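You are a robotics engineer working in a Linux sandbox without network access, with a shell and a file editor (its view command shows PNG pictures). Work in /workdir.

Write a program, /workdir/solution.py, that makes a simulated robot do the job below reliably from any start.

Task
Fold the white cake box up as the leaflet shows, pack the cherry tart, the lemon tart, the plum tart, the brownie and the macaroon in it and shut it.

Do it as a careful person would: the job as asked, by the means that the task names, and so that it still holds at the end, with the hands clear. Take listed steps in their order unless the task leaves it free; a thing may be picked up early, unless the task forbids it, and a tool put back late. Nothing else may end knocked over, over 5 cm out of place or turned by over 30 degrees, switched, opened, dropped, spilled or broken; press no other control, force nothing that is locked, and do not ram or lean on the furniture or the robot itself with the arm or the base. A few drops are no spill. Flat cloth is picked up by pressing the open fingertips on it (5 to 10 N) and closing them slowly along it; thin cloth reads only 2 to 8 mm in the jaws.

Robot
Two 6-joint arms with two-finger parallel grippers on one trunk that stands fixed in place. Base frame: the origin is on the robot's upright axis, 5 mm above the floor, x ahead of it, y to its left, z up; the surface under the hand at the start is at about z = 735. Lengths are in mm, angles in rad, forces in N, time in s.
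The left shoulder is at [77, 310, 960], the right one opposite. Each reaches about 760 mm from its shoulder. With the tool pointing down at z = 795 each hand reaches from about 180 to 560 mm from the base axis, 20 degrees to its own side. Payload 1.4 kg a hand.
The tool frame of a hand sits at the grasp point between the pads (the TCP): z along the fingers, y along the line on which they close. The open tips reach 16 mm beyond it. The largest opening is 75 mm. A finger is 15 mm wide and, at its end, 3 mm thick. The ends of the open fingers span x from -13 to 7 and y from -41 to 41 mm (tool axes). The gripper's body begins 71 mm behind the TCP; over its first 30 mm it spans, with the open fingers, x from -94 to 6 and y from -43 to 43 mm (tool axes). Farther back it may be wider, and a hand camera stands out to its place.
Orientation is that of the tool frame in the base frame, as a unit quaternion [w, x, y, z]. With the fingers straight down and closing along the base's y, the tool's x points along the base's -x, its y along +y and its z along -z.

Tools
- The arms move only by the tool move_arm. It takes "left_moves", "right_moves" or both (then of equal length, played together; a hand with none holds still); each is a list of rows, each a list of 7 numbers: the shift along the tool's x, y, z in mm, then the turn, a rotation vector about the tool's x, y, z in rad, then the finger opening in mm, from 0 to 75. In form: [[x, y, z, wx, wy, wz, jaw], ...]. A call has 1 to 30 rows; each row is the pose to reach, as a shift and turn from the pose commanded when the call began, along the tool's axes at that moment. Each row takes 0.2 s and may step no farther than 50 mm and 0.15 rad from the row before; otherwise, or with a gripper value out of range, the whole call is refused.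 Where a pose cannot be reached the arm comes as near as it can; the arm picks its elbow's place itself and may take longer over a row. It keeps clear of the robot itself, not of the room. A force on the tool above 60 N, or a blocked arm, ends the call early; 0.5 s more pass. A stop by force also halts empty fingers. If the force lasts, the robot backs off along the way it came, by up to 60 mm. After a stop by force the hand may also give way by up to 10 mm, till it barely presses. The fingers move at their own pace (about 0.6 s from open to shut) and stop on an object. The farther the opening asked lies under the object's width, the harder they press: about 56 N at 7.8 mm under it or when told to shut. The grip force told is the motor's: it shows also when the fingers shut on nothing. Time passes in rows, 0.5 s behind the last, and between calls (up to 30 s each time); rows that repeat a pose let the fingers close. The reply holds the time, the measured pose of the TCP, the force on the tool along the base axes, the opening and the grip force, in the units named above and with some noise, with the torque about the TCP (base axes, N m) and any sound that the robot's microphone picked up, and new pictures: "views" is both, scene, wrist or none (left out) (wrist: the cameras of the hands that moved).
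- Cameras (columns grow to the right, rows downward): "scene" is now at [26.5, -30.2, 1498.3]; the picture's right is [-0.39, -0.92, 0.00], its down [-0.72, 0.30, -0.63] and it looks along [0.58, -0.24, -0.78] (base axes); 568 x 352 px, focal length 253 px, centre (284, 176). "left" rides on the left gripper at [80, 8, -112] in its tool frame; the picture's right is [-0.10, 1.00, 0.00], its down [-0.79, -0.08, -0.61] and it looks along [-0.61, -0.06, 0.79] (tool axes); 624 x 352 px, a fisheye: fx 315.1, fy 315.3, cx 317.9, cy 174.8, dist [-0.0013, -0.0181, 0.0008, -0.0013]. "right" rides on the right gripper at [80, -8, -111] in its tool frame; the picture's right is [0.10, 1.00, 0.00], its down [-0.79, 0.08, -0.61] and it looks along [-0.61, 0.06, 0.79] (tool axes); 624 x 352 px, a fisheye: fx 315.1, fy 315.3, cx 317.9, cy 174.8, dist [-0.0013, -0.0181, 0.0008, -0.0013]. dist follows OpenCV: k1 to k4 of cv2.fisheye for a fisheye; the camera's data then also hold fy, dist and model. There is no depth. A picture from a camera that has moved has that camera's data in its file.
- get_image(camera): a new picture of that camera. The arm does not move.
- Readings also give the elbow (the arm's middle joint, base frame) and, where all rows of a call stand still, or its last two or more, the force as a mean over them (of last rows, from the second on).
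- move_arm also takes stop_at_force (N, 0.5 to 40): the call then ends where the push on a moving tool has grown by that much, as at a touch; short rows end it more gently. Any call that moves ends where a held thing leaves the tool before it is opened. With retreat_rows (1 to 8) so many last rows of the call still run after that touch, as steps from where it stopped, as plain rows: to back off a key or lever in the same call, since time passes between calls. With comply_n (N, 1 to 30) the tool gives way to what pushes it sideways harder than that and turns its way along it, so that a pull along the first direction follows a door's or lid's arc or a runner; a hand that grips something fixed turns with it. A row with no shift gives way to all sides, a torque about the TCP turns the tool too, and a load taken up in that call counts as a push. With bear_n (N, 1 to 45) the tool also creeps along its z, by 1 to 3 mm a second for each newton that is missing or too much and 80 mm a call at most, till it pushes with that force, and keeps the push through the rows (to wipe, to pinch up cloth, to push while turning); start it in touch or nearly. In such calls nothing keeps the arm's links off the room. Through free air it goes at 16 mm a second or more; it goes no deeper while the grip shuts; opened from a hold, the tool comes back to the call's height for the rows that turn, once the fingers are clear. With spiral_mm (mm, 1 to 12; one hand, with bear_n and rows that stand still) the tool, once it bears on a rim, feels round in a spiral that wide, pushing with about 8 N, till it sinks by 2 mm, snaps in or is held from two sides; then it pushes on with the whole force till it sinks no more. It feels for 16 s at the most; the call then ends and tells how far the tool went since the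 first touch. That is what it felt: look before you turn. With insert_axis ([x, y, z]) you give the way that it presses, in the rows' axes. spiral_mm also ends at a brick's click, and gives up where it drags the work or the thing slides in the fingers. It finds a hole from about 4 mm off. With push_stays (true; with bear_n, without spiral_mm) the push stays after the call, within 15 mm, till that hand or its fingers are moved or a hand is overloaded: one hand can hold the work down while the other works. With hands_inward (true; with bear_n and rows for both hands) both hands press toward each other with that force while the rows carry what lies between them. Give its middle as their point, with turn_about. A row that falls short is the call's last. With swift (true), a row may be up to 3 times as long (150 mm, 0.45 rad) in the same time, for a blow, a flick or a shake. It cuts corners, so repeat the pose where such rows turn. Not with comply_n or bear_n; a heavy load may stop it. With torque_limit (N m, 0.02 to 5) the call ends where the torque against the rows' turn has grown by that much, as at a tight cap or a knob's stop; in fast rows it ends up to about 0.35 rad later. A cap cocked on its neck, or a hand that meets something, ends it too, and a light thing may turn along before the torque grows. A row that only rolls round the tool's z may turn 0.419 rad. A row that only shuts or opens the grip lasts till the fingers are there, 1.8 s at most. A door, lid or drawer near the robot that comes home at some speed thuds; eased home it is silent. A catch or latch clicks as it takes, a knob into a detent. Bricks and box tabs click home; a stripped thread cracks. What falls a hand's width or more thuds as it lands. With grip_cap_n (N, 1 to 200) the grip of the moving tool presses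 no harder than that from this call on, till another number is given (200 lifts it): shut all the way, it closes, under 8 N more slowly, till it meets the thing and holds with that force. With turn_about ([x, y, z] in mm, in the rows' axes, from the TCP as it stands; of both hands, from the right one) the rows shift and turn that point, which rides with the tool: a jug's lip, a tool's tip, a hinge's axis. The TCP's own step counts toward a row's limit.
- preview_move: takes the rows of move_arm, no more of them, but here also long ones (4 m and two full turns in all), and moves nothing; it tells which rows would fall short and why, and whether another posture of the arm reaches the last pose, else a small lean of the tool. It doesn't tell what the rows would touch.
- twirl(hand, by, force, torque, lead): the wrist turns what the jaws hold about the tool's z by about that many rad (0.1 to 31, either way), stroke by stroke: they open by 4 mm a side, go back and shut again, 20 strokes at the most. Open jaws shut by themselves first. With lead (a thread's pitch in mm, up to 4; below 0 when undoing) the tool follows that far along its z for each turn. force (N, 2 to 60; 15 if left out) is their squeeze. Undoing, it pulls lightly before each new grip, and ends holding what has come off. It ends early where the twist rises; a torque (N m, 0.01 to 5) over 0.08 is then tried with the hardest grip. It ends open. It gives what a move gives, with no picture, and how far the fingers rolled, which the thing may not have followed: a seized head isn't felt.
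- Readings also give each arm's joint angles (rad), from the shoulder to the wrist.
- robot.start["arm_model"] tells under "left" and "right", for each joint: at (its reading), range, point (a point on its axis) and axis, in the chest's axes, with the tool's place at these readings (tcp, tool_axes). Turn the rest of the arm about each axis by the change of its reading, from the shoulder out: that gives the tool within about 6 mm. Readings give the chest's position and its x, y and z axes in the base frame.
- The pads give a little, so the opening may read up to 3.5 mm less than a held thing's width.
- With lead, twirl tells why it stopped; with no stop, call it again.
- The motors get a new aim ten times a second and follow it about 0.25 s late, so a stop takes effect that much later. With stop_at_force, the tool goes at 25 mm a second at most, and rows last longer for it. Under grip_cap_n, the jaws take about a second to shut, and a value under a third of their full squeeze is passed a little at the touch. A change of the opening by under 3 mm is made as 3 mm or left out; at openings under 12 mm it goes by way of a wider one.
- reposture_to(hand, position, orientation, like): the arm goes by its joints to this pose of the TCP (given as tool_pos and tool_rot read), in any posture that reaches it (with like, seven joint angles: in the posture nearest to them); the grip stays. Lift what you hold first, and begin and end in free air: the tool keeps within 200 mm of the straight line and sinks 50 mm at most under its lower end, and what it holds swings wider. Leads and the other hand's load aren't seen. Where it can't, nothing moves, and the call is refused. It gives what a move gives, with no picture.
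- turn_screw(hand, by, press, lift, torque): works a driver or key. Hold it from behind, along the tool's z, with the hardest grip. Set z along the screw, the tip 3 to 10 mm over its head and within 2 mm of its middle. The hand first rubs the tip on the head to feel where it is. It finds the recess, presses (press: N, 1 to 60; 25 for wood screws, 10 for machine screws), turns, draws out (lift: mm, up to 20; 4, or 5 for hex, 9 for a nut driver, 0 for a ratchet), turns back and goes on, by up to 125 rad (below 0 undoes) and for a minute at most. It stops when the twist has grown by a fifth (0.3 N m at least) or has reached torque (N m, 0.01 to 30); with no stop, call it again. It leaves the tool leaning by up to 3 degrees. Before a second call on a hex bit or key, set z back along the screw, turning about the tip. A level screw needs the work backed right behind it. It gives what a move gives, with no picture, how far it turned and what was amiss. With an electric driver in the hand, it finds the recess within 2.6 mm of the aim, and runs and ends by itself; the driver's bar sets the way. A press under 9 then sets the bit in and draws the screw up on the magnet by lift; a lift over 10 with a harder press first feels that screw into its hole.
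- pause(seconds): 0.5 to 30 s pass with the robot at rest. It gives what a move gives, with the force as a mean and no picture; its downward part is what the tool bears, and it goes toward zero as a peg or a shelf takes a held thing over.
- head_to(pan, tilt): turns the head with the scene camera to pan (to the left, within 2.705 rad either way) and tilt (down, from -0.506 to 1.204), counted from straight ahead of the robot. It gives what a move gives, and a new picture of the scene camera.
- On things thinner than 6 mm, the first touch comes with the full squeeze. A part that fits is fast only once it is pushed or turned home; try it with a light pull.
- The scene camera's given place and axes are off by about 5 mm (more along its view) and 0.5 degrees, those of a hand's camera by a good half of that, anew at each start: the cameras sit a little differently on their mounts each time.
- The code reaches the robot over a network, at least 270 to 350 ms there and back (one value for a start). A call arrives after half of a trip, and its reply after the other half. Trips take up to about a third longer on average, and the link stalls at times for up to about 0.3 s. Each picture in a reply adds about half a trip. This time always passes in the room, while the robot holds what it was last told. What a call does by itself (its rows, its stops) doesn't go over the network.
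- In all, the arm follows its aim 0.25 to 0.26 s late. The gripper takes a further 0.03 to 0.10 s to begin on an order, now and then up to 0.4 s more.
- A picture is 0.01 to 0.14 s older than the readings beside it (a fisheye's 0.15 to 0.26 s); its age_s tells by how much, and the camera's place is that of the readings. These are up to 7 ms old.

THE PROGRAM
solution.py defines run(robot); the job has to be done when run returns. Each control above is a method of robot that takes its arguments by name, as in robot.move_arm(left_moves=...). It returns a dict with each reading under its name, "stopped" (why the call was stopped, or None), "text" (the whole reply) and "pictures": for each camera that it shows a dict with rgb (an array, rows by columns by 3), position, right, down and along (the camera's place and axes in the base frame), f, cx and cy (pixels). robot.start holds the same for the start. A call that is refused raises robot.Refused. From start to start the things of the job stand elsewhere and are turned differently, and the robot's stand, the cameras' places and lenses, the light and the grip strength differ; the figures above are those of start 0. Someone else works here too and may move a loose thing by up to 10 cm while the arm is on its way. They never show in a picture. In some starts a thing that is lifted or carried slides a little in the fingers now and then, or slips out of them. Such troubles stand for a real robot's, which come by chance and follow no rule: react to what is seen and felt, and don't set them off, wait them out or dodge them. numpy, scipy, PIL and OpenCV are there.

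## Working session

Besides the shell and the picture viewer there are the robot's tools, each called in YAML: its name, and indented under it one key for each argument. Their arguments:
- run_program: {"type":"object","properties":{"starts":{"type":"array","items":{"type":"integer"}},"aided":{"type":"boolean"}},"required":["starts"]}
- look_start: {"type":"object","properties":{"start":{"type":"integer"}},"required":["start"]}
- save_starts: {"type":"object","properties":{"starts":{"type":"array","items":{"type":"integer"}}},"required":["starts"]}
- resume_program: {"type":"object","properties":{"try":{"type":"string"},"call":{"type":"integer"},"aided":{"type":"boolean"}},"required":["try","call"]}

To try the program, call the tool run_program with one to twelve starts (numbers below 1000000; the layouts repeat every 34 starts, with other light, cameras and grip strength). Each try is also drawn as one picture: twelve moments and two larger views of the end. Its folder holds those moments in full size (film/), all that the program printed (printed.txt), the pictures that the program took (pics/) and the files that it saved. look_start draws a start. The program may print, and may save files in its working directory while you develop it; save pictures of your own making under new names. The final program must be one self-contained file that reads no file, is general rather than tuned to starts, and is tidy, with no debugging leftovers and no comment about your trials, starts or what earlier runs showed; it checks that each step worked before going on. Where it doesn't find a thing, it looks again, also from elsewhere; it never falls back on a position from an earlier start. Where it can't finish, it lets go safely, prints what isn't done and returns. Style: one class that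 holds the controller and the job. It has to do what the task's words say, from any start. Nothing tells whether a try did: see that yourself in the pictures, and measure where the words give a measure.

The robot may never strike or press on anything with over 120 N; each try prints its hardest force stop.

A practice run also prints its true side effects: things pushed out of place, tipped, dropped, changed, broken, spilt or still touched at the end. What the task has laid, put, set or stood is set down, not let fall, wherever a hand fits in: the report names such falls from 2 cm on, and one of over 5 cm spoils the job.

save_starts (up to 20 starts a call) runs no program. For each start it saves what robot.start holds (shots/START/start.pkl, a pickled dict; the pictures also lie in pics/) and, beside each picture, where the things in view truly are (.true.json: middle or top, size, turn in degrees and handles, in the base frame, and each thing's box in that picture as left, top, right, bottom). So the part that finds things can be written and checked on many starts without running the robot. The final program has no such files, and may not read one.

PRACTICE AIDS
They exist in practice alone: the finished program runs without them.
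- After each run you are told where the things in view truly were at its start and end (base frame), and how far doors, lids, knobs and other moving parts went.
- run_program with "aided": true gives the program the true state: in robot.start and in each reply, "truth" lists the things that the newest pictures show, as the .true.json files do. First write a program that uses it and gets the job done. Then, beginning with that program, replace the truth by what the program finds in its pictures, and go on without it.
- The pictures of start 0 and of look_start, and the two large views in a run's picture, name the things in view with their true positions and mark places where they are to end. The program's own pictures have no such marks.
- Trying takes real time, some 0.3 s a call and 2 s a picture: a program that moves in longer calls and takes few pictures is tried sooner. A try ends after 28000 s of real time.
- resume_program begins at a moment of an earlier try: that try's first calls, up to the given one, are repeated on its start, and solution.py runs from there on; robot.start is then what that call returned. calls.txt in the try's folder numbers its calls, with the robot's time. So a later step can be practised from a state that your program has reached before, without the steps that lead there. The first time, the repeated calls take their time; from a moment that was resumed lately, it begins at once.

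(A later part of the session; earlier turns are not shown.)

View /tmp/a.png

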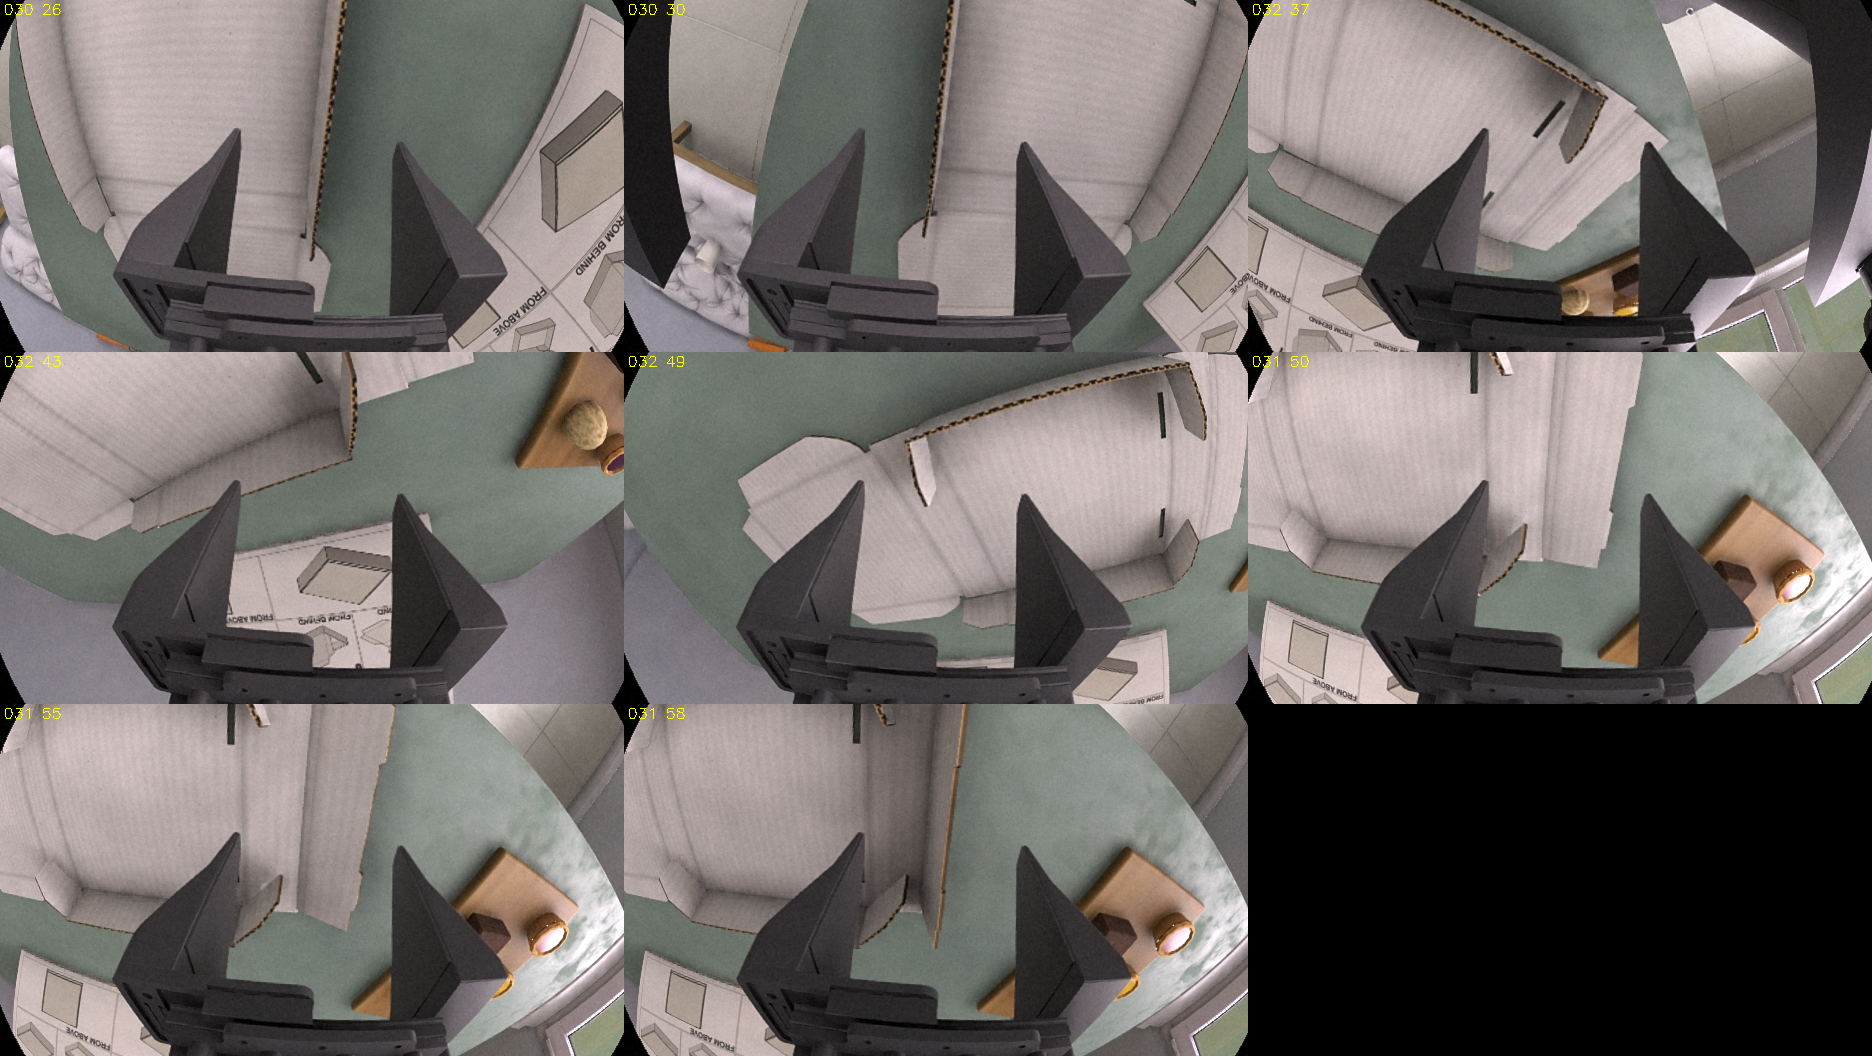

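```bash
cd /workdir && mkdir -p dev/old && cp dev/p*.py dev/dbg.py dev/old/ && git init -q 2>/dev/null; mv dev/p3_fold.py dev/p4_fold.py && cat >> dev/p0_head.py <<'E'


# A grid of places on and around the table (x, y), CELL apart.
CELL = 4.
GRID = np.stack(np.meshgrid(np.arange(0, 1100, CELL), np.arange(-900, 760, CELL), indexing='ij'), -1)


def cells(points):
    """Column and row of places in the grid."""
    return (np.asarray(points)[..., 1::-1] - GRID[0, 0, ::-1]) / CELL


def disc(radius):
    return cv2.getStructuringElement(cv2.MORPH_ELLIPSE, (2 * radius + 1,) * 2)


def largest_patch(mask):
    count, labels = cv2.connectedComponents(mask.astype(np.uint8))
    return (labels == np.bincount(labels.ravel(), mask.ravel(), count).argmax()) & (mask > 0)
E
cat > dev/p3_survey.py <<'E'

    # ------------------------------------------------------------------ the table and what is on it

    def from_above(self, name, picture, places, height):
        """A picture's colours at places on a level plane, and which of the places it shows."""
        local = apply(inverse(self.camera(name, picture)), np.dstack([places, np.full(places.shape[:2], height)]))
        pixels = project(picture, local)
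        shown = np.all((pixels > 1) & (pixels < np.array(picture['rgb'].shape[1::-1]) - 2), -1) & (unit(local)[..., 2] > .5)
        return sample(picture['rgb'].astype(np.float32), pixels), shown & (sample(self.hidden(name, picture), pixels) == 0)

    def likely_places(self, picture, yaws):
        """States in which the box's outline best matches the edges in a scene picture, the best first."""
        rgb, shown = self.from_above('scene', picture, GRID, self.x[2] + CARD)
        slope = np.dstack(np.gradient(self.whiteness({'rgb': rgb}))) * shown[..., None]
        slope /= np.maximum(np.linalg.norm(slope, axis=2, keepdims=True), .05)
        slope = cv2.GaussianBlur(slope, (0, 0), 1.)
        found = []
        for yaw in yaws:
            x = self.x.copy()
            x[5] = yaw
            eye = apply(inverse(self.box(x)), self.camera('scene', picture)[:3, 3])
            _, points, normals, _ = self.visible_rims(eye, x)
            points = eye + (points - eye) * (eye[2] - CARD) / (eye[2] - points[:, 2:])
            kernel = np.zeros((191, 191, 2), np.float32)
            np.add.at(kernel, tuple(np.round(points @ self.box(x)[:2, :3].T / CELL + 95).astype(int).T), normals @ self.box(x)[:2, :3].T)
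            match = sum(cv2.filter2D(slope[..., i], -1, kernel[..., i], borderType=cv2.BORDER_CONSTANT) for i in (0, 1))
            x[:2] = GRID.reshape(-1, 2)[match.argmax()]
            found.append((match.max() / len(points), x))
        return sorted(found, key=lambda item: -item[0])

    def map_table(self, picture):
        """Finds the table's top, the pastry board and whatever else stands on the table."""
        rgb, shown = self.from_above('scene', picture, GRID, self.x[2])
        blank = np.zeros(shown.shape, np.uint8)
        for _, _, _, outline in PANELS.values():
            cv2.fillPoly(blank, [np.round(cells(apply(self.box(), np.pad(outline, [(0, 0), (0, 1)])))).astype(np.int32)], 1)
        tint = np.log(cv2.GaussianBlur(rgb, (0, 0), .8) + 6)
        red, green, blue = np.moveaxis(tint - np.median(tint[(blank > 0) & shown], 0), 2, 0)
        greenness = green - .7 * red - .3 * blue
        around = (cv2.dilate(blank, disc(10)) > cv2.dilate(blank, disc(3))) & shown
        bare = cv2.morphologyEx(((greenness > .5 * np.percentile(greenness[around], 65)) & shown).astype(np.uint8), cv2.MORPH_OPEN, disc(2))
        blank = cv2.dilate(blank, disc(2))
        bare = largest_patch(cv2.dilate(bare, disc(2)) | blank) & (bare > 0)
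        top = cv2.fillConvexPoly(np.zeros_like(blank), cv2.convexHull(np.argwhere(bare)[:, ::-1].astype(np.int32)), 1)
        board = largest_patch(cv2.morphologyEx((red - green > .15) * top, cv2.MORPH_OPEN, disc(2)))
        board = cv2.fillConvexPoly(np.zeros_like(blank), cv2.convexHull(np.argwhere(board)[:, ::-1].astype(np.int32)), 1)
        standing = cv2.morphologyEx(top * ~bare * (1 - blank) * (1 - cv2.dilate(board, disc(3))) * shown, cv2.MORPH_OPEN, disc(6))
        return rgb, greenness, top, board, standing, bare
E
dev/mk.sh && cat > /tmp/a.py <<'E'
import sys,time; sys.path.insert(0,'/workdir/dev')
from logs import *
import solution as S
class R: pass
ims=[];lab=[]
for r in runs('050*'):
    L=load(r); rb=R(); rb.start=L[0][1]; s=S.Dev(rb); rep=[x for n,x,e in L if n=='head_to'][0]; s.reading.update(rep); s.note(rep); pic=rep['pictures']['scene']
    s.x[:2]=450,-100; t=time.time(); f=s.likely_places(pic,np.radians(np.arange(0,360,3))); b=s.truth['white cake box']
    alt=[a for a,x in f if abs((x[5]-f[0][1][5]+np.pi)%(2*np.pi)-np.pi)>.3][0]
    s.x=f[0][1]; s.x,s.P,ta=s.fit(s.views({'scene':pic}),s.x.copy(),(12,9,6,6))
    print(r,round(f[0][0],2),round(alt,2),s.x[:3]-b['centre'],round((np.degrees(s.x[5])-b['yaw']+180)%360-180,1),ta.sum(1),round(time.time()-t,1),[ (k,v['centre'],v['yaw']) for k,v in s.truth.items() if 'leaf' in k or 'board' in k])
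    rgb,g,top,board,st,bare=s.map_table(pic); im=rgb.astype(np.uint8).copy()
    for m,c in((top,(0,255,0)),(board,(255,255,0)),(st,(255,0,0))): cv2.drawContours(im,cv2.findContours(m.astype(np.uint8),0,1)[0],-1,c,1)
    ims.append(im[::-1,::-1]); lab.append(r)
sheet(ims,4,'/tmp/b.png',1.1,lab)
E
rm -f /tmp/*.png; python3 /tmp/a.py
```

```text
050_start34 0.2 0.19 [ 365.2 -338.6    6. ] -107.9 [  4.3 126.2] 1.8 []Traceback (most recent call last):
  File "/tmp/a.py", line 12, in <module>
    rgb,g,top,board,st,bare=s.map_table(pic); im=rgb.astype(np.uint8).copy()
                            ~~~~~~~~~~~^^^^^
  File "/workdir/solution.py", line 728, in map_table
    board = cv2.fillConvexPoly(np.zeros_like(blank), cv2.convexHull(np.argwhere(board)[:, ::-1].astype(np.int32)), 1)
cv2.error: OpenCV(4.12.0) /io/opencv/modules/imgproc/src/drawing.cpp:2404: error: (-215:Assertion failed) points.checkVector(2, CV_32S) >= 0 in function 'fillConvexPoly'
```

View /tmp/b.png

```text
The path /tmp/b.png does not exist. Please provide a valid path.
```

```bash
cd /workdir && sed -i 's/slope = np.dstack(np.gradient/slope = -np.dstack(np.gradient/' dev/p3_survey.py && dev/mk.sh && python3 /tmp/a.py
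```

```text
050_start34 0.57 0.32 [-4.8  0.9 -0.9] -0.4 [170.2 177.1] 1.7 []
050_start35 0.61 0.29 [-4.3 -9.2  0.7] -0.9 [146.4 153.7] 1.9 [('cooling board', [421.0, 191.0, 748.0], 142.0)]
050_start36 0.57 0.3 [-5.3 -3.2 -0.8] 0.1 [192.6 196.8] 2.0 [('cooling board', [466.0, 234.0, 751.0], 167.0)]
050_start37 0.56 0.31 [-3.8  0.2 -0.2] 0.2 [200.4 207.2] 2.1 []
050_start38 0.6 0.28 [ 7.7  5.8 -3.7] -0.2 [194.5 200.6] 2.1 [('cooling board', [528.0, 322.0, 746.0], -93.0)]
050_start39 0.61 0.34 [ 4.1  6.2 -4.2] 0.3 [151.5 161.8] 2.0 []
050_start40 0.6 0.33 [-2.2 -7.8  2.1] -0.0 [196.5 200.6] 2.1 [('cooling board', [540.0, 232.0, 750.0], -63.0)]
050_start41 0.62 0.32 [-10.8  -1.    7.2] -0.5 [157.  164.9] 2.0 []
050_start42 0.45 0.28 [2.8 7.2 2.5] 0.3 [191.6 205.3] 2.0 [('cooling board', [494.0, 156.0, 755.0], 178.0)]
050_start43 0.58 0.29 [ 1.3 10.7 -4.5] 0.1 [158.9 163.1] 1.8 []
050_start44 0.61 0.32 [ 0.5  0.4 -3.2] -0.1 [216.5 223. ] 1.9 []
050_start45 0.61 0.36 [-7.4 12.   2.8] 0.4 [193.3 208.2] 1.9 []
```

View /tmp/b.png

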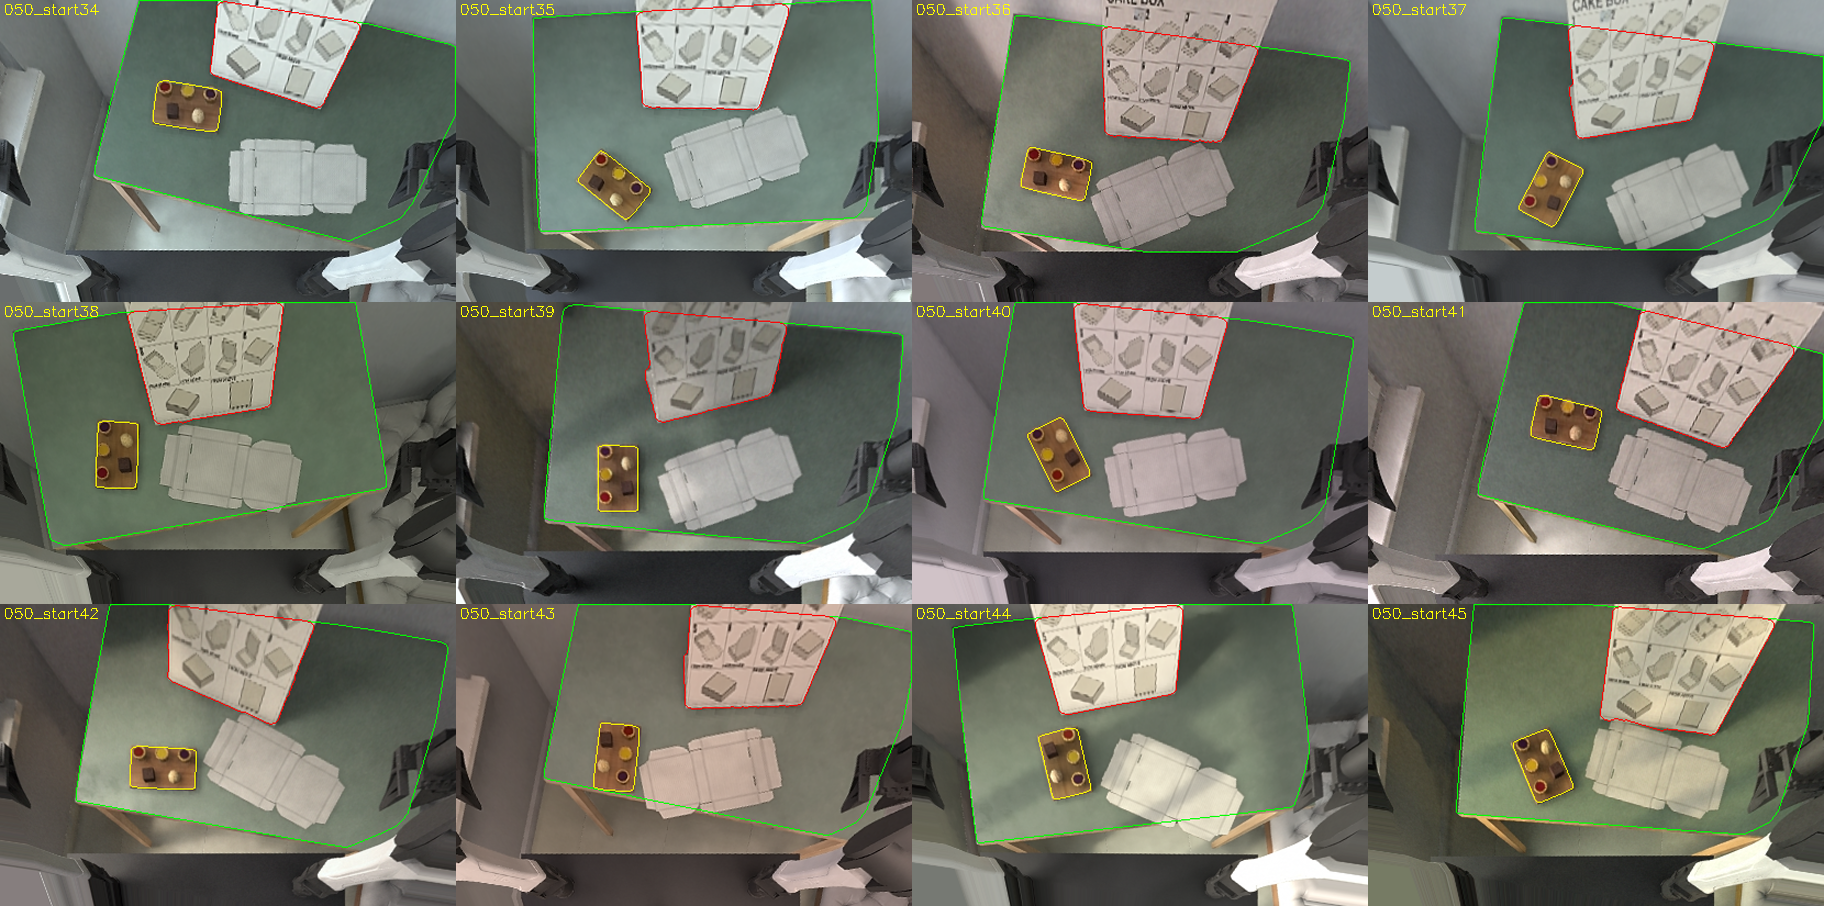

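```bash
cd /workdir && for i in 036 048 049; do echo == $i; grep -v "^   fit" runs/${i}_start5/printed.txt | sed 's/wingL=.*bearR=[0-9]*//; s/sideR.*bearL=[0-9]*//' | cut -c1-150 | head -24; done
```

```text
== 036
102 down: out [-17.9   8.7] in [21.7  8.6] w 39.6 g 0.2 F [-6.3  1.6  1.8] front=90 top=71 inner=106  box[420, -165, 752] y-159 t0
       [89.5, 70.6, 106.5]
at 102
103 pinch: out [-1.2  8.6] in [7.2 8.6] w 8.4 g 53.8 F [ 2.2 -1.9  0. ] front=90 top=71 inner=109 back=-0  box[421, -164, 752] y-159 t0
       [89.9, 71.1, 109.2]
104 press: out [-1.7  6.1] in [6.7 6. ] w 8.4 g 54.1 F [ 4.3  0.1 23. ] front=90 top=72 inner=109  box[421, -164, 752] y-159 t0
       [90.0, 71.5, 108.8]
105 in: out [0.4 5.9] in [9.6 5.2] w 9.2 g 53.7 F [ 2.3 -4.8 21.5] front=91 top=77 inner=104  box[420, -167, 751] y-159 t0
       [90.6, 76.7, 103.9]
106 out: out [-2.5  5.9] in [5.9 6.5] w 8.4 g 53.9 F [-2.9  1.7 23.4] front=90 top=75 inner=105 back=-1  box[420, -166, 759] y-159 t5
       [89.7, 75.0, 105.4]
  !! 107 heard: click, click
107 open: out [-16.6  67.4] in [23.9 67.5] w 40.5 g 0.0 F [ 0.8 -0.8 -0.6] front=89 top=82 inner=97  box[418, -166, 752] y-159 t0
       [89.3, 82.3, 96.6]
== 048
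203 post off [0.5 0.7 1.3] F [-0.2  0.1  0.4] back=36 lid=-0 flap=57  box[419, -73, 751] y180 t0
203    : out [-1.9 25.9] in [-1.9 25.9] w 0.0 g 5.7 F [0.2 0.1 0.4]
204 touch off [-0.2  0.7  2.1] F [ 4.4 -2.   1.3] back=36 lid=-0 flap=57  box[419, -73, 751] y180 t0
205 arc off [ 0.2  2.4 -2. ] F [0.5 1.5 0. ] back=86 lid=5 flap=57  box[419, -71, 751] y180 t0
206 over off [-1.7  3.3 -2.8] F [ 1.   2.9 21.3] back=91 lid=46 flap=57  box[423, -66, 751] y-179 t0
206 back: out [-6.8  0.2] in [31.4 63.9] w 74.3 g 0.0 F [ 1.  -2.9 21.3] front=89 top=84 inner=96 back=91 lid=46 flap=57 bearR=95 wingR=86 bearL=94 bo
207 seat off [-1.4 -5.8  0.3] F [ 3.6 -5.3  1.5] back=91 lid=48 flap=57  box[424, -67, 751] y-179 t0
207    : out [-3.4 24.8] in [-3.4 24.8] w 0.0 g 5.5 F [-3.6 -5.3  1.5]
208 look off [-0.   0.1 -2. ] F [-0.7 -0.8 -0.9] back=91 lid=47 flap=57  box[424, -67, 751] y-179 t0
208    : out [-20.4 123.6] in [-20.4 123.6] w 0.0 g 5.3 F [ 0.7 -0.8 -0.9]
ready 208
209 touch off [-1.4  0.5  1.8] F [1.1 0.1 0.3] back=91 lid=47 flap=57  box[424, -67, 751] y-179 t0
209    : out [ 31.  149.8] in [ 31.  149.8] w 0.0 g 5.3 F [-1.1  0.1  0.3]
210 bend off [2.4 5.  2.2] F [ 0.4 -1.7  2. ] back=87 lid=76 flap=74  box[424, -77, 751] y-178 t0
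210    : out [19.6 68.9] in [19.6 68.9] w 0.0 g 5.0 F [-0.4 -1.7  2. ]
211 down off [2.  3.9 3.6] F [ 0.4 -1.7  3.4] back=86 lid=83 flap=76  box[425, -77, 751] y-178 t0
211    : out [18.5 49.3] in [18.5 49.3] w 0.0 g 5.7 F [-0.4 -1.7  3.4]
212 roll off [-1.1  3.3 -0.9] F [-2.5  7.6 15.7] back=89 lid=79 flap=81  box[425, -77, 751] y-178 t0
213 leave off [-0.1 -0.5 -2.6] F [-0.4  0.2 -1. ] back=90 lid=82 flap=57  box[424, -76, 751] y-178 t0
213    : out [-1.1 87.9] in [-1.1 87.9] w 0.0 g 5.2 F [ 0.4  0.2 -1. ]
214 home off [-0.7 -0.1  3. ] F [ 2.6 -0.7  7.9] back=91 lid=87 flap=27  box[424, -76, 751] y-178 t0
214    : out [29.3 46.5] in [29.3 46.5] w 0.0 g 5.1 F [-2.6 -0.7  7.9]
215 off off [ 1.1 -1.1 -1.6] F [-0.3 -0.8 -0.2] back=90 lid=82 flap=44  box[423, -73, 751] y-177 t0
215    : out [-21.7 108.9] in [-21.7 108.9] w 0.0 g 5.2 F [ 0.3 -0.8 -0.2]
== 049
211 bend off [1.1 1.6 1.3] F [ 2.5 -3.8  2. ] back=85 lid=77 flap=88  box[424, -77, 751] y-178 t0
211    : out [16.1 68. ] in [16.1 68. ] w 0.0 g 4.9 F [-2.5 -3.8  2. ]
212 down off [ 1.4 -0.4 -1.2] F [ 2.  -2.6  1.6] back=86 lid=84 flap=92  box[424, -77, 751] y-178 t0
212    : out [14.  44.3] in [14.  44.3] w 0.0 g 5.7 F [-2.  -2.6  1.6]
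213 roll off [-0.9  2.8 -2.2] F [-0.8  3.2 18.2] back=88 lid=85 flap=92  box[424, -77, 751] y-178 t0
214 leave off [ 1.2  0.4 -2.7] F [ 0.5  0.3 -1.6] back=88 lid=85 flap=91  box[424, -76, 751] y-178 t0
214    : out [-0.2 87.8] in [-0.2 87.8] w 0.0 g 4.8 F [-0.5  0.3 -1.6]
215 home off [ 2.7 -4.9 -9.2] F [0.6 1.6 3. ] back=87 lid=95 flap=84  box[423, -74, 751] y-178 t0
215    : out [24.2 34. ] in [24.2 34. ] w 0.0 g 5.7 F [-0.6  1.6  3. ]
216 off off [ 2.1 -0.7 -3.4] F [ 0.4  0.6 -1. ] back=87 lid=95 flap=84  box[423, -74, 751] y-178 t0
216    : out [-21.3 107.1] in [-21.3 107.1] w 0.0 g 5.2 F [-0.4  0.6 -1. ]
217 off off [-0.4 -0.2 -0.8] F [-3.4  0.5 -0.3] back=87 lid=95 flap=84  box[423, -74, 751] y-178 t0
219 end off [ 0.7 -0.5 -0.5] F [ 1.3 -1.  -0.7] back=87 lid=95 flap=84  box[423, -74, 751] y-178 t0
```

```bash
cd /workdir && python3 - <<'E'
import re
p=open('dev/p0_head.py').read()
a=p.index("# A grid of places"); tail=p[a:]; p=p[:a].rstrip()+'\n'
p=p.replace("from functools import partial\n","from functools import partial\nfrom itertools import product\n")
p=p.replace("def blank_panels():", '''def finer(path, parts):
    """The path with each leg cut into parts."""
    path = np.array(path, float)
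    return np.vstack([path[:1], *np.linspace(path[:-1], path[1:], parts + 1, axis=1)[:, 1:]])


def polar(radius, degrees):
    return radius * np.array([np.cos(np.radians(degrees)), np.sin(np.radians(degrees))])


def wrapped(radians):
    return (radians + np.pi) % (2 * np.pi) - np.pi


# A grid of places (x, y) on and around the table, CELL apart.
CELL = 4.
GRID = np.stack(np.meshgrid(np.arange(0, 1100, CELL), np.arange(-900, 760, CELL), indexing='ij'), -1)


def cells(points):
    """Column and row of places in the grid."""
    return (np.asarray(points)[..., 1::-1] - GRID[0, 0, ::-1]) / CELL


def disc(radius):
    return cv2.getStructuringElement(cv2.MORPH_ELLIPSE, (2 * radius + 1,) * 2)


def grown(mask, radius):
    return cv2.dilate(mask.astype(np.uint8), disc(radius)) > 0


def opened(mask, radius):
    return grown(~grown(~mask, radius), radius)


def depth(mask):
    """For each cell of the grid how far it lies inside the mask."""
    inner, outer = (cv2.distanceTransform(part.astype(np.uint8), cv2.DIST_L2, 5) for part in (mask, ~mask))
    return CELL * (inner - outer)


def largest_patch(mask):
    count, labels = cv2.connectedComponents(mask.astype(np.uint8))
    return mask & (labels == np.bincount(labels.ravel(), mask.ravel(), count).argmax())


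def convex(mask):
    if not mask.any():
        return mask
    return cv2.fillConvexPoly(mask.astype(np.uint8), cv2.convexHull(np.argwhere(mask)[:, ::-1].astype(np.int32)), 1) > 0


def blank_panels():''')
a=p.index("# The two sweeps"); b=p.index("# Layout of the filter")
p=p[:a]+'''# For each kind of flap the angle to bend it to, and the angle at which it has to rest afterwards.
FOLDS = {'side': (163, 77), 'top': (150, 66), 'front': (84, 26), 'wing': (158, 80), 'flap': (112, 48)}

# Room to spare for a hand: no more than AMPLE is looked for, and with less than ENOUGH the box is moved.
AMPLE, ENOUGH = 20., 8.

# Where the hands wait, and the place of the box (x, y, yaw) at which both arms reach best round it.
PARKED = {hand: Way(pose(np.diag([-1., 1, -1]), [250, y, 1000]), 75.) for hand, y in zip(HANDS, (480, -480))}
WORKPLACE = np.array([415, -75, np.radians(185)])

# A step of the job: plan() gives the room that it has and how the hands stand, and do() takes the latter.
Step = namedtuple('Step', 'what plan do')

'''+p[b:]
p=p.replace("BOX = slice(0, 6)\n","BOX, PLACE = slice(0, 6), [0, 1, 5]\n")
open('dev/p0_head.py','w').write(p)

p=open('dev/p1_arm.py').read()
p=p.replace("        self.x[2] = 742.\n","        self.x[[*PLACE, 2]] = *WORKPLACE, 740.\n")
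p=p.replace("        self.scenery = {}\n","""        self.scenery = {}
        self.table = self.free = np.full(GRID.shape[:2], 100, np.float32)
        self.calibrated = set()
        self.clicks = 0
""")
p=p.replace("""        self.reading.update(reply)
""","""        self.reading.update(reply)
        self.clicks += sum(line.count('click') for line in reply['text'].splitlines() if line.startswith('heard'))
""")
a=p.index("    def room(self"); b=p.index("    def obstacles")
p=p[:a]+'''    def room(self, hand, ways, points, other=None):
        """The least ease and clearance along waypoints, and table under the fingertips where they press down.

        The other hand is taken to be parked, or at the waypoint given.
        """
        least = 1000.
        for way in ways:
            least = min(least, self.ease(hand, way))
            if way.push[2] < -10:
                tips = apply(way.pose, TIP + np.outer([-.5, .5], [0, way.jaw, 0]))
                least = min(least, sample(self.table, cells(tips)[None]).min())
            if least < 0:
                return least
        for way in ways:
            least = min(least, self.clearance(hand, way, points, other or PARKED[OTHER[hand]]))
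            if least < 0:
                break
        return least

    @staticmethod
    def roomiest(options, room):
        """The first option with ample room, else the one with the most: its room and itself."""
        best = (-1000., None)
        for option in options:
            best = max(best, (room(option), option), key=lambda item: item[0])
            if best[0] >= AMPLE:
                break
        return best

'''+p[b:]
p=p.replace('''    @staticmethod
    def downward''','''    def park(self, *hands):
        for hand in hands:
            if np.abs(gap(self.goal[hand].pose, PARKED[hand].pose)).max() > .01:
                self.travel(hand, PARKED[hand].pose, 75., grip=200)

    @staticmethod
    def downward''')
p=p.replace("unit([-.45, 0, 1])","unit([-.52, 0, 1])").replace("for lean in (0, 15, -15, 30, 45):","for lean in (0, 15, -15, 30, 45, 58):")
open('dev/p1_arm.py','w').write(p)

p=open('dev/p2_see.py').read()
a=p.index("    @staticmethod\n    def rim_points"); b=p.index("    # ------------------------------------------------------------------ seeing")
p=p[:a]+'''    @staticmethod
    def rim_points():
        """Points round each panel: its index, u, v, the outward normal and the panel beyond (-1 at a cut edge)."""
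        rows = []
        for index, name in enumerate(NAMES):
            for outline in [PANELS[name][3]] + SLOTS * (name == 'floor'):
                outline = np.array(outline, float)
                for a, b in zip(outline, np.roll(outline, -1, 0)):
                    count = int(np.linalg.norm(b - a) / 4 + .1)
                    normal = unit([b[1] - a[1], a[0] - b[0]])
                    points = a + np.outer((np.arange(count) + .5) / max(count, 1), b - a)
                    beyond = np.full(count, -1)
                    for i, other in enumerate(NAMES):
                        beyond[inside(PANELS[other][3], points + .5 * normal) & (i != index)] = i
                    rows += [(index, *point, *normal, i) for point, i in zip(points, beyond)]
        return np.array(rows)

    def visible_rims(self, eye, x):
        """The cut edges and outlining creases that an eye sees, in the box frame: panel index, point, normal, tangent."""
        poses = np.array(list(self.panel_poses(x).values()))
        eyes = np.array([apply(inverse(M), eye) for M in poses])
        over = eyes[:, 2] > CARD / 2
        index, beyond = self.rims[:, [0, 5]].astype(int).T
        rims = self.rims[(beyond < 0) | (eyes[index, 2] < -5) & over[beyond]]
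        index = rims[:, 0].astype(int)
        flat = np.c_[rims[:, 1:3], CARD * over[index]]
        sight = unit(eyes[index] - flat)
        facing = (sight[:, :2] * rims[:, 3:5]).sum(1) > 0
        points = np.einsum('nij,nj->ni', poses[index, :3, :3], flat) + poses[index, :3, 3]
        normals = np.einsum('nij,nj->ni', poses[index, :3, :3], np.c_[rims[:, 3:5], facing * (.5 - over[index]) * 2])
        seen = facing | (np.abs(sight[:, 2]) > .08)
        for i, name in enumerate(NAMES):
            local = apply(inverse(poses[i]), points)
            t = (eyes[i, 2] - CARD / 2) / (eyes[i, 2] - local[:, 2] + 1e-9)
            behind = np.flatnonzero((t > 0) & (t < .997) & (index != i) & seen)
            hits = eyes[i] + t[behind, None] * (local[behind] - eyes[i])
            seen[behind[inside(PANELS[name][3], hits)]] = False
        return index[seen], points[seen], normals[seen], np.cross(poses[index, :3, 2], normals)[seen]

'''+p[b:]
p=p.replace("def fit(self, views, x, reaches):","def fit(self, views, x, reaches, skip=()):").replace("starting from x.\n","starting from x and leaving out the panels to skip.\n")
p=p.replace("parts.append((J, way, strength, weight, index,","parts.append((J, way, strength, weight * ~np.isin(index, skip), index,")
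p=p.replace("self.P[[0, 1, 5], [0, 1, 5]] +=","self.P[PLACE, PLACE] +=")
a=p.index("    @staticmethod\n    def apex_near")
p=p[:a]+'''    def scan(self, views, x, name):
        """The angle of a crease at which the edges of what it carries show best."""
        def merit(angle):
            trial, total = x.copy(), -((angle - x[CREASE[name]]) / 40) ** 2
            trial[CREASE[name]] = angle
            for camera, picture, white, mask in views:
                index, _, pixels, across, weight = self.view_of_rims(camera, picture, mask, trial)
                own = np.isin(index, self.carried(name))
                if own.any():
                    way, strength = self.edges_near(white, mask, pixels[own], across[own], 4)
                    total += weight[own] @ (strength * np.exp(-way ** 2 / (1.5 if camera == 'scene' else 6)) - .3)
            return total

        return max(np.arange(0., 111, 2), key=merit)

    @staticmethod
    def sound(tally):
        """Whether enough of the edges that should show were found."""
        return tally[0].sum() > max(25, .62 * tally[1].sum())

    def see(self, reply, *changed):
        """Updates the filter from a reply's pictures, after the named creases have changed."""
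        views = self.views(reply['pictures'])
        skip = [index for name in changed for index in self.carried(name)]
        self.loosen(4, 2)
        for name in NAMES[1:]:
            self.P[CREASE[name], CREASE[name]] += 2. * (self.angle(name) > FLAT)
        x, _, tally = self.fit(views, self.x, (24, 16, 10, 6, 4), skip)
        scene = [view for view in views if view[0] == 'scene']
        if scene and tally[0].sum() < .75 * tally[1].sum():
            self.loosen(50, 20)
            for start in self.likely_states(scene[0], self.x[5] + np.radians(np.arange(-45, 46, 3)))[:2]:
                start = self.fit(scene, start, (12, 6), skip)[0]
                other, _, count = self.fit(views, start, (12, 8, 6, 4), skip)
                if count.sum(1) @ [1, -.5] > tally.sum(1) @ [1, -.5]:
                    x, tally = other, count
        for name in changed:
            x[CREASE[name]] = self.scan(views, x, name)
            self.loosen(**{name: (x[CREASE[name]], 4)})
        x, P, tally = self.fit(views, x, (6, 4, 3))
        if not self.sound(tally):
            raise Trouble('the box does not look as it should')
        self.x, self.P = x, P
        return tally

'''+p[a:]
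open('dev/p2_see.py','w').write(p)
E
cat > dev/p3_survey.py <<'E'

    def calibrate(self, hand):
        """Learns a hand's true pose from two looks at the box, before that hand first works."""
        if hand in self.calibrated:
            return
        self.park(OTHER[hand])
        found = False
        looks = [(205, (0, 40, -40, 80, -80)), (260, (70, -70, 40, -40, 0)), (190, (-30, 30, 0)), (200, (30, 60, -60, 0))]
        for count, (distance, rolls) in enumerate(looks):
            if found and count > 1:
                break
            reply = self.travel(hand, self.vantage(hand, self.box()[:3, 3], distance, rolls), 75., hold=2, views='both')
            found = found or self.find_fingertips(hand, reply['pictures'][hand])
            self.see(reply)
        if not found:
            raise Trouble(f'the {hand} camera does not show its fingertips clearly')
        self.calibrated.add(hand)

    # ------------------------------------------------------------------ the table and what is on it

    def from_above(self, view, places, height):
        """A picture's colours at places on a level plane, and which of the places it shows."""
        name, picture, _, mask = view
        local = apply(inverse(self.camera(name, picture)), np.dstack([places, np.full(places.shape[:2], height)]))
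        pixels = project(picture, local)
        shown = np.all((pixels > 1) & (pixels < np.array(mask.shape[::-1]) - 2), -1) & (unit(local)[..., 2] > .5)
        return sample(picture['rgb'].astype(np.float32), pixels), shown & (sample(mask, pixels) == 0)

    def likely_states(self, view, yaws):
        """For each yaw the state in which the box's outline best matches the scene's edges, the best first."""
        rgb, shown = self.from_above(view, GRID, self.x[2] + CARD)
        slope = -np.dstack(np.gradient(self.whiteness({'rgb': rgb}))) * shown[..., None]
        slope = cv2.GaussianBlur(slope / np.maximum(np.linalg.norm(slope, axis=2, keepdims=True), .05), (0, 0), 1.)
        found = []
        for yaw in yaws:
            x = self.x.copy()
            x[5] = yaw
            eye, level = apply(inverse(self.box(x)), view[1]['position']), self.box(x)[:2, :3].T
            _, points, normals, _ = self.visible_rims(eye, x)
            points = eye + (points - eye) * (eye[2] - CARD) / (eye[2] - points[:, 2:])
            kernel = np.zeros((201, 201, 2), np.float32)
            np.add.at(kernel, tuple(np.clip(np.round(points @ level / CELL + 100), 0, 200).astype(int).T), normals @ level)
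            match = sum(cv2.filter2D(slope[..., i], -1, kernel[..., i], borderType=cv2.BORDER_CONSTANT) for i in (0, 1))
            x[:2] = GRID.reshape(-1, 2)[match.argmax()]
            found.append((match.max() / len(points), x))
        return [x for _, x in sorted(found, key=lambda item: -item[0])]

    def map_table(self, view):
        """Finds the table's top, the pastry board and whatever else stands on the table."""
        rgb, shown = self.from_above(view, GRID, self.x[2])
        blank = np.zeros(shown.shape, bool)
        blank[tuple(np.clip(cells(self.box_points())[:, ::-1].round(), 0, np.array(blank.shape) - 1).astype(int).T)] = True
        blank = grown(blank, 3)
        tint = np.log(cv2.GaussianBlur(rgb, (0, 0), .8) + 6)
        red, green, blue = np.moveaxis(tint - np.median(tint[blank & shown], 0), 2, 0)
        greenness = green - .7 * red - .3 * blue
        bare = opened((greenness > .5 * np.percentile(greenness[grown(blank, 8) & ~blank & shown], 65)) & shown, 2)
        bare &= largest_patch(grown(bare, 2) | blank)
        top = convex(bare)
        board = convex(largest_patch(opened((red - green > .15) & top, 2)))
        if not board.any():
            raise Trouble('the pastry board is not to be seen')
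        standing = opened(top & shown & ~bare & ~blank & ~grown(board, 3), 6)
        self.table, self.free = depth(top), depth(~board & ~standing & (GRID[..., 0] > 130))
        foot = GRID[standing & grown(~standing, 1) & (GRID[..., 0] < 850)][::4]
        self.scenery = {'standing': np.array([[*place, self.x[2] + z] for place in foot for z in range(10, 280, 30)]).reshape(-1, 3),
                        'board': np.insert(GRID[::3, ::3][board[::3, ::3]], 2, self.x[2] + 36, 1)}

    def survey(self):
        """Parks the arms, finds the flat blank and maps the table, turning the head if need be."""
        self.move(speed=250, **{hand: [Way(self.forward(hand, q)[0], 75.) for q in np.linspace(
            self.joints(hand), self.solve(hand, PARKED[hand].pose), 12)] for hand in HANDS})
        for pan in (-.15, -.5, .25):
            views = self.views(self.call('head_to', pan=pan, tilt=1.)['pictures'])
            x, P, tally = self.fit(views, self.likely_states(views[0], np.radians(np.arange(0, 360, 3)))[0], (12, 9, 6, 6))
            if self.sound(tally):
                self.x, self.P = x, P
                self.map_table(views[0])
                self.calibrate('right')
                self.map_table(views[0])
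                return
        raise Trouble('the flat box is not to be seen')
E
cat > dev/p4_fold.py <<'E'

    # ------------------------------------------------------------------ placing fingers at a crease

    def crease(self, name, along=0.):
        """A frame on the underside of a panel's crease: x along it, y away from the parent, z up from the parent."""
        parent, point, away, _ = PANELS[name]
        R = np.array([[away[1], -away[0], 0], [*away, 0], UP]).T
        return self.box() @ self.panel_poses()[parent] @ pose(R, [*point, 0]) @ pose(p=[along, 0, 0])

    @staticmethod
    def fingertip(frame, stance, point, tilt, jaw, force=(0, 0), offset=0.):
        """The end of the fingers at a point (out, up) from a crease, exerting a force (out, up) there.

        The jaws close across the crease, and the tilt raises the outer finger. The offset tells how far
        outward from the middle of the jaws the point lies.
        """
        R = about([1, 0, 0], tilt)
        point, force = np.array([stance.along, *point]), frame[:3, 1:3] @ force
        M = (frame @ pose(R @ about([0, 1, 0], -stance.flip * stance.pitch), point + .1 * abs(stance.pitch) * R[:, 2])
             @ pose(np.diag([-stance.flip, stance.flip, -1.]), [0, -offset, 0]) @ pose(p=-TIP))
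        return Way(M, float(np.clip(jaw, 0, 75)), np.r_[force, np.cross(apply(frame, point) - M[:3, 3], force)])

    def astride(self, frame, stance, inset, tilt, jaw, height=0., press=0.):
        """The inner fingertip on the card inside a crease, the outer one beyond it."""
        return self.fingertip(frame, stance, (-inset - 2.5, CARD + height), tilt, jaw, (0, -press), -jaw / 2 - 2.5)

    @staticmethod
    def stances(hands, alongs, pitches):
        """All stances of these kinds, those from early in each list first."""
        stances = [Stance(*kind) for kind in product(hands, (1, -1), alongs, pitches)]
        return sorted(stances, key=lambda s: 3 * hands.index(s.hand) + .7 * alongs.index(s.along) + 2 * pitches.index(s.pitch))

    def hover(self, hand, make):
        """Brings a hand to the waypoint that make() gives and looks, till the box is seen to have stayed."""
        for _ in range(4):
            way = make()
            self.see(self.travel(hand, way.pose, way.jaw, hold=2, views='both', grip=200))
            if np.linalg.norm(gap(way.pose, make().pose) * [1, 1, .3, 100, 100, 100]) < 15:
                return
        raise Trouble('the box keeps moving')

    # ------------------------------------------------------------------ bending a flap against a braced finger

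    def profile(self, name):
        """Length and angle of a flap out to the corner that a finger takes; how far out and up the flap reaches."""
        poses = self.panel_poses()
        to_crease = inverse(self.crease(name)) @ self.box()
        chain = {'top': ('top', 'inner'), 'front': ('front', 'top', 'inner')}.get(name, (name,))
        ends = [apply(to_crease @ poses[part], [*(np.add(PANELS[part][1], LENGTH[part] * np.array(PANELS[part][2]))), CARD / 2])
                for part in chain]
        y, z = ends[int(name == 'top' or name == 'front' and self.angle(name) < FLAT)][1:] - [0, CARD / 2]
        return np.hypot(y, z), np.degrees(np.arctan2(z, y)), max(0., *(end[1] for end in ends)), max(end[2] for end in ends)

    @staticmethod
    def stroke(length, inset, start, target):
        """Tilts, jaw openings and flap angles of a stroke.

        The hand first rolls the flap up without sliding on its edge; if the flap is then steep enough
        to slide, the jaws close on to the target.
        """
        def edge(angle, tilt):
            """The opening at which the outer finger touches the flap, and how far up the finger its edge lies."""
            root = polar(CARD / 2, angle - 90 - tilt) + polar(inset + 2.5, -tilt) + polar(CARD / 2, -90 - tilt)
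            end = root + polar(length, angle - tilt)
            at_tip = root[0] + (end[0] - root[0]) * np.clip(-root[1] / (end[1] - root[1] + 1e-9), 0, 1)
            return max(end[0], at_tip if angle > 90 else 0) - 2.5, end[1]

        first = -np.degrees(np.arctan2(CARD, length + inset + 6)) if start < FLAT else 0.
        path, angle, grip = [], start, edge(start, first)[1]
        for tilt in np.linspace(first, TILT, 9):
            while angle < min(target, 88 + tilt) and edge(angle + .5, tilt)[1] <= grip:
                angle += .5
            path.append((tilt, edge(angle, tilt)[0], angle))
        if angle > TILT + 42 and start >= FLAT:
            path += [(TILT, edge(step, TILT)[0], step) for step in np.linspace(angle, target, int(abs(target - angle) / 9) + 2)[1:]]
        return path

    def flap_stance(self, name):
        frame, points = self.crease(name), self.obstacles(box=False)

        def room(stance):
            at = partial(self.astride, frame, stance, 36)
            ways = [self.astride(frame, stance, 22, -4, 75, press=PRESS), at(TILT, 18, press=PRESS),
                    at(TILT, 55, press=PRESS), at(0, 75, 75)]
            return self.room(stance.hand, ways, points)

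        alongs = {'side': (0, -25, 25, -50, 50), 'wing': (0, -25, 25), 'flap': (0, -25, 25)}.get(name[:4], (0,))
        return self.roomiest(self.stances(('right', 'left'), alongs, (0, 12, -12, 22)), room)

    def balance(self, hand, at, tilt):
        """Rolls the pressing hand till both fingertips bear on what is under them."""
        step, last = 1.8, 0
        for _ in range(6):
            force, moment = self.reading[hand + '_ft_force'][2], 1000 * np.array(self.reading[hand + '_moment'])
            axis = unit(gap(at(0, 75).pose, at(10, 75).pose)[3:])
            off = moment @ axis / (75 * max(force, 10)) + .07
            step /= 2 if off * last < 0 else 1
            if abs(off) < .2 or step < .4:
                break
            tilt, last = tilt + step * np.clip(off, -.6, .6), off
            self.move(**{hand: [at(tilt, 75, press=PRESS)]}, hold=1)
        return tilt

    def bend(self, name, stance, target):
        """One stroke on a flap, which stays held. Returns the angle planned and the maker of the waypoints."""
        def plan():
            length, start, extent, height = self.profile(name)
            inset = min(36., 68 - extent)
            path = self.stroke(length, inset, max(0., start), target + start - self.angle(name))
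            at = partial(self.astride, self.crease(name), stance, inset)
            return path, at, at(0, 75, max(height + 20, 58))

        hand = stance.hand
        if np.linalg.norm(gap(self.goal[hand].pose, plan()[2].pose) * [1, 1, .3, 100, 100, 100]) > 25:
            self.hover(hand, lambda: plan()[2])
        path, at, above = plan()
        tilt = 1.3 * path[0][0]
        ways = [above, at(tilt, 75, 5), at(tilt, 75, -1)._replace(speed=30), at(tilt, 75, press=PRESS)]
        ways = [way._replace(speed=way.speed or 100) for way in ways]
        if tilt:
            self.move(**{hand: ways}, hold=1)
            tilt, ways = self.balance(hand, at, tilt), []
        _, last_jaw, last_angle = path[-1]
        through = last_angle > TILT + 42
        for step, jaw, angle in [(tilt, *path[0][1:])] * 4 + path[1:]:
            pinch = jaw - 9 * (angle < last_angle - 5 or not through)
            ways.append(at(step, jaw, press=PRESS)._replace(jaw=float(np.clip(pinch, last_jaw * through, 75))))
        self.move(**{hand: ways}, speed=45, hold=8 if through else 1, grip=13)
        return last_angle - path[0][2] + self.angle(name), at

    def unbend(self, hand, at, height):
        """Lets a bent flap go, rises and takes pictures."""
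        jaw = self.reading[hand + '_gripper_width']
        ways = [at(TILT, min(jaw + 15, 75), press=PRESS), at(TILT / 2, min(max(jaw + 15, 65), 75), press=PRESS / 2),
                at(0, 75, press=8), at(0, 75, 3), at(0, 75, height)]
        return self.move(**{hand: ways}, speed=90, hold=2, grip=200, views='both')

    def fold_flap(self, name, stance):
        """Strokes a flap till it is seen to rest steeply enough."""
        target, enough = FOLDS[name.rstrip('RL')]
        self.calibrate(stance.hand)
        self.park(OTHER[stance.hand])
        for _ in range(6):
            if self.angle(name) < enough:
                reached, at = self.bend(name, stance, target)
                reply = self.unbend(stance.hand, at, 90 if name == 'front' else 65)
                self.loosen(**{name: (max(self.angle(name), SET * (min(reached, 145) - FLEX)), 8)})
                self.see(reply, name)
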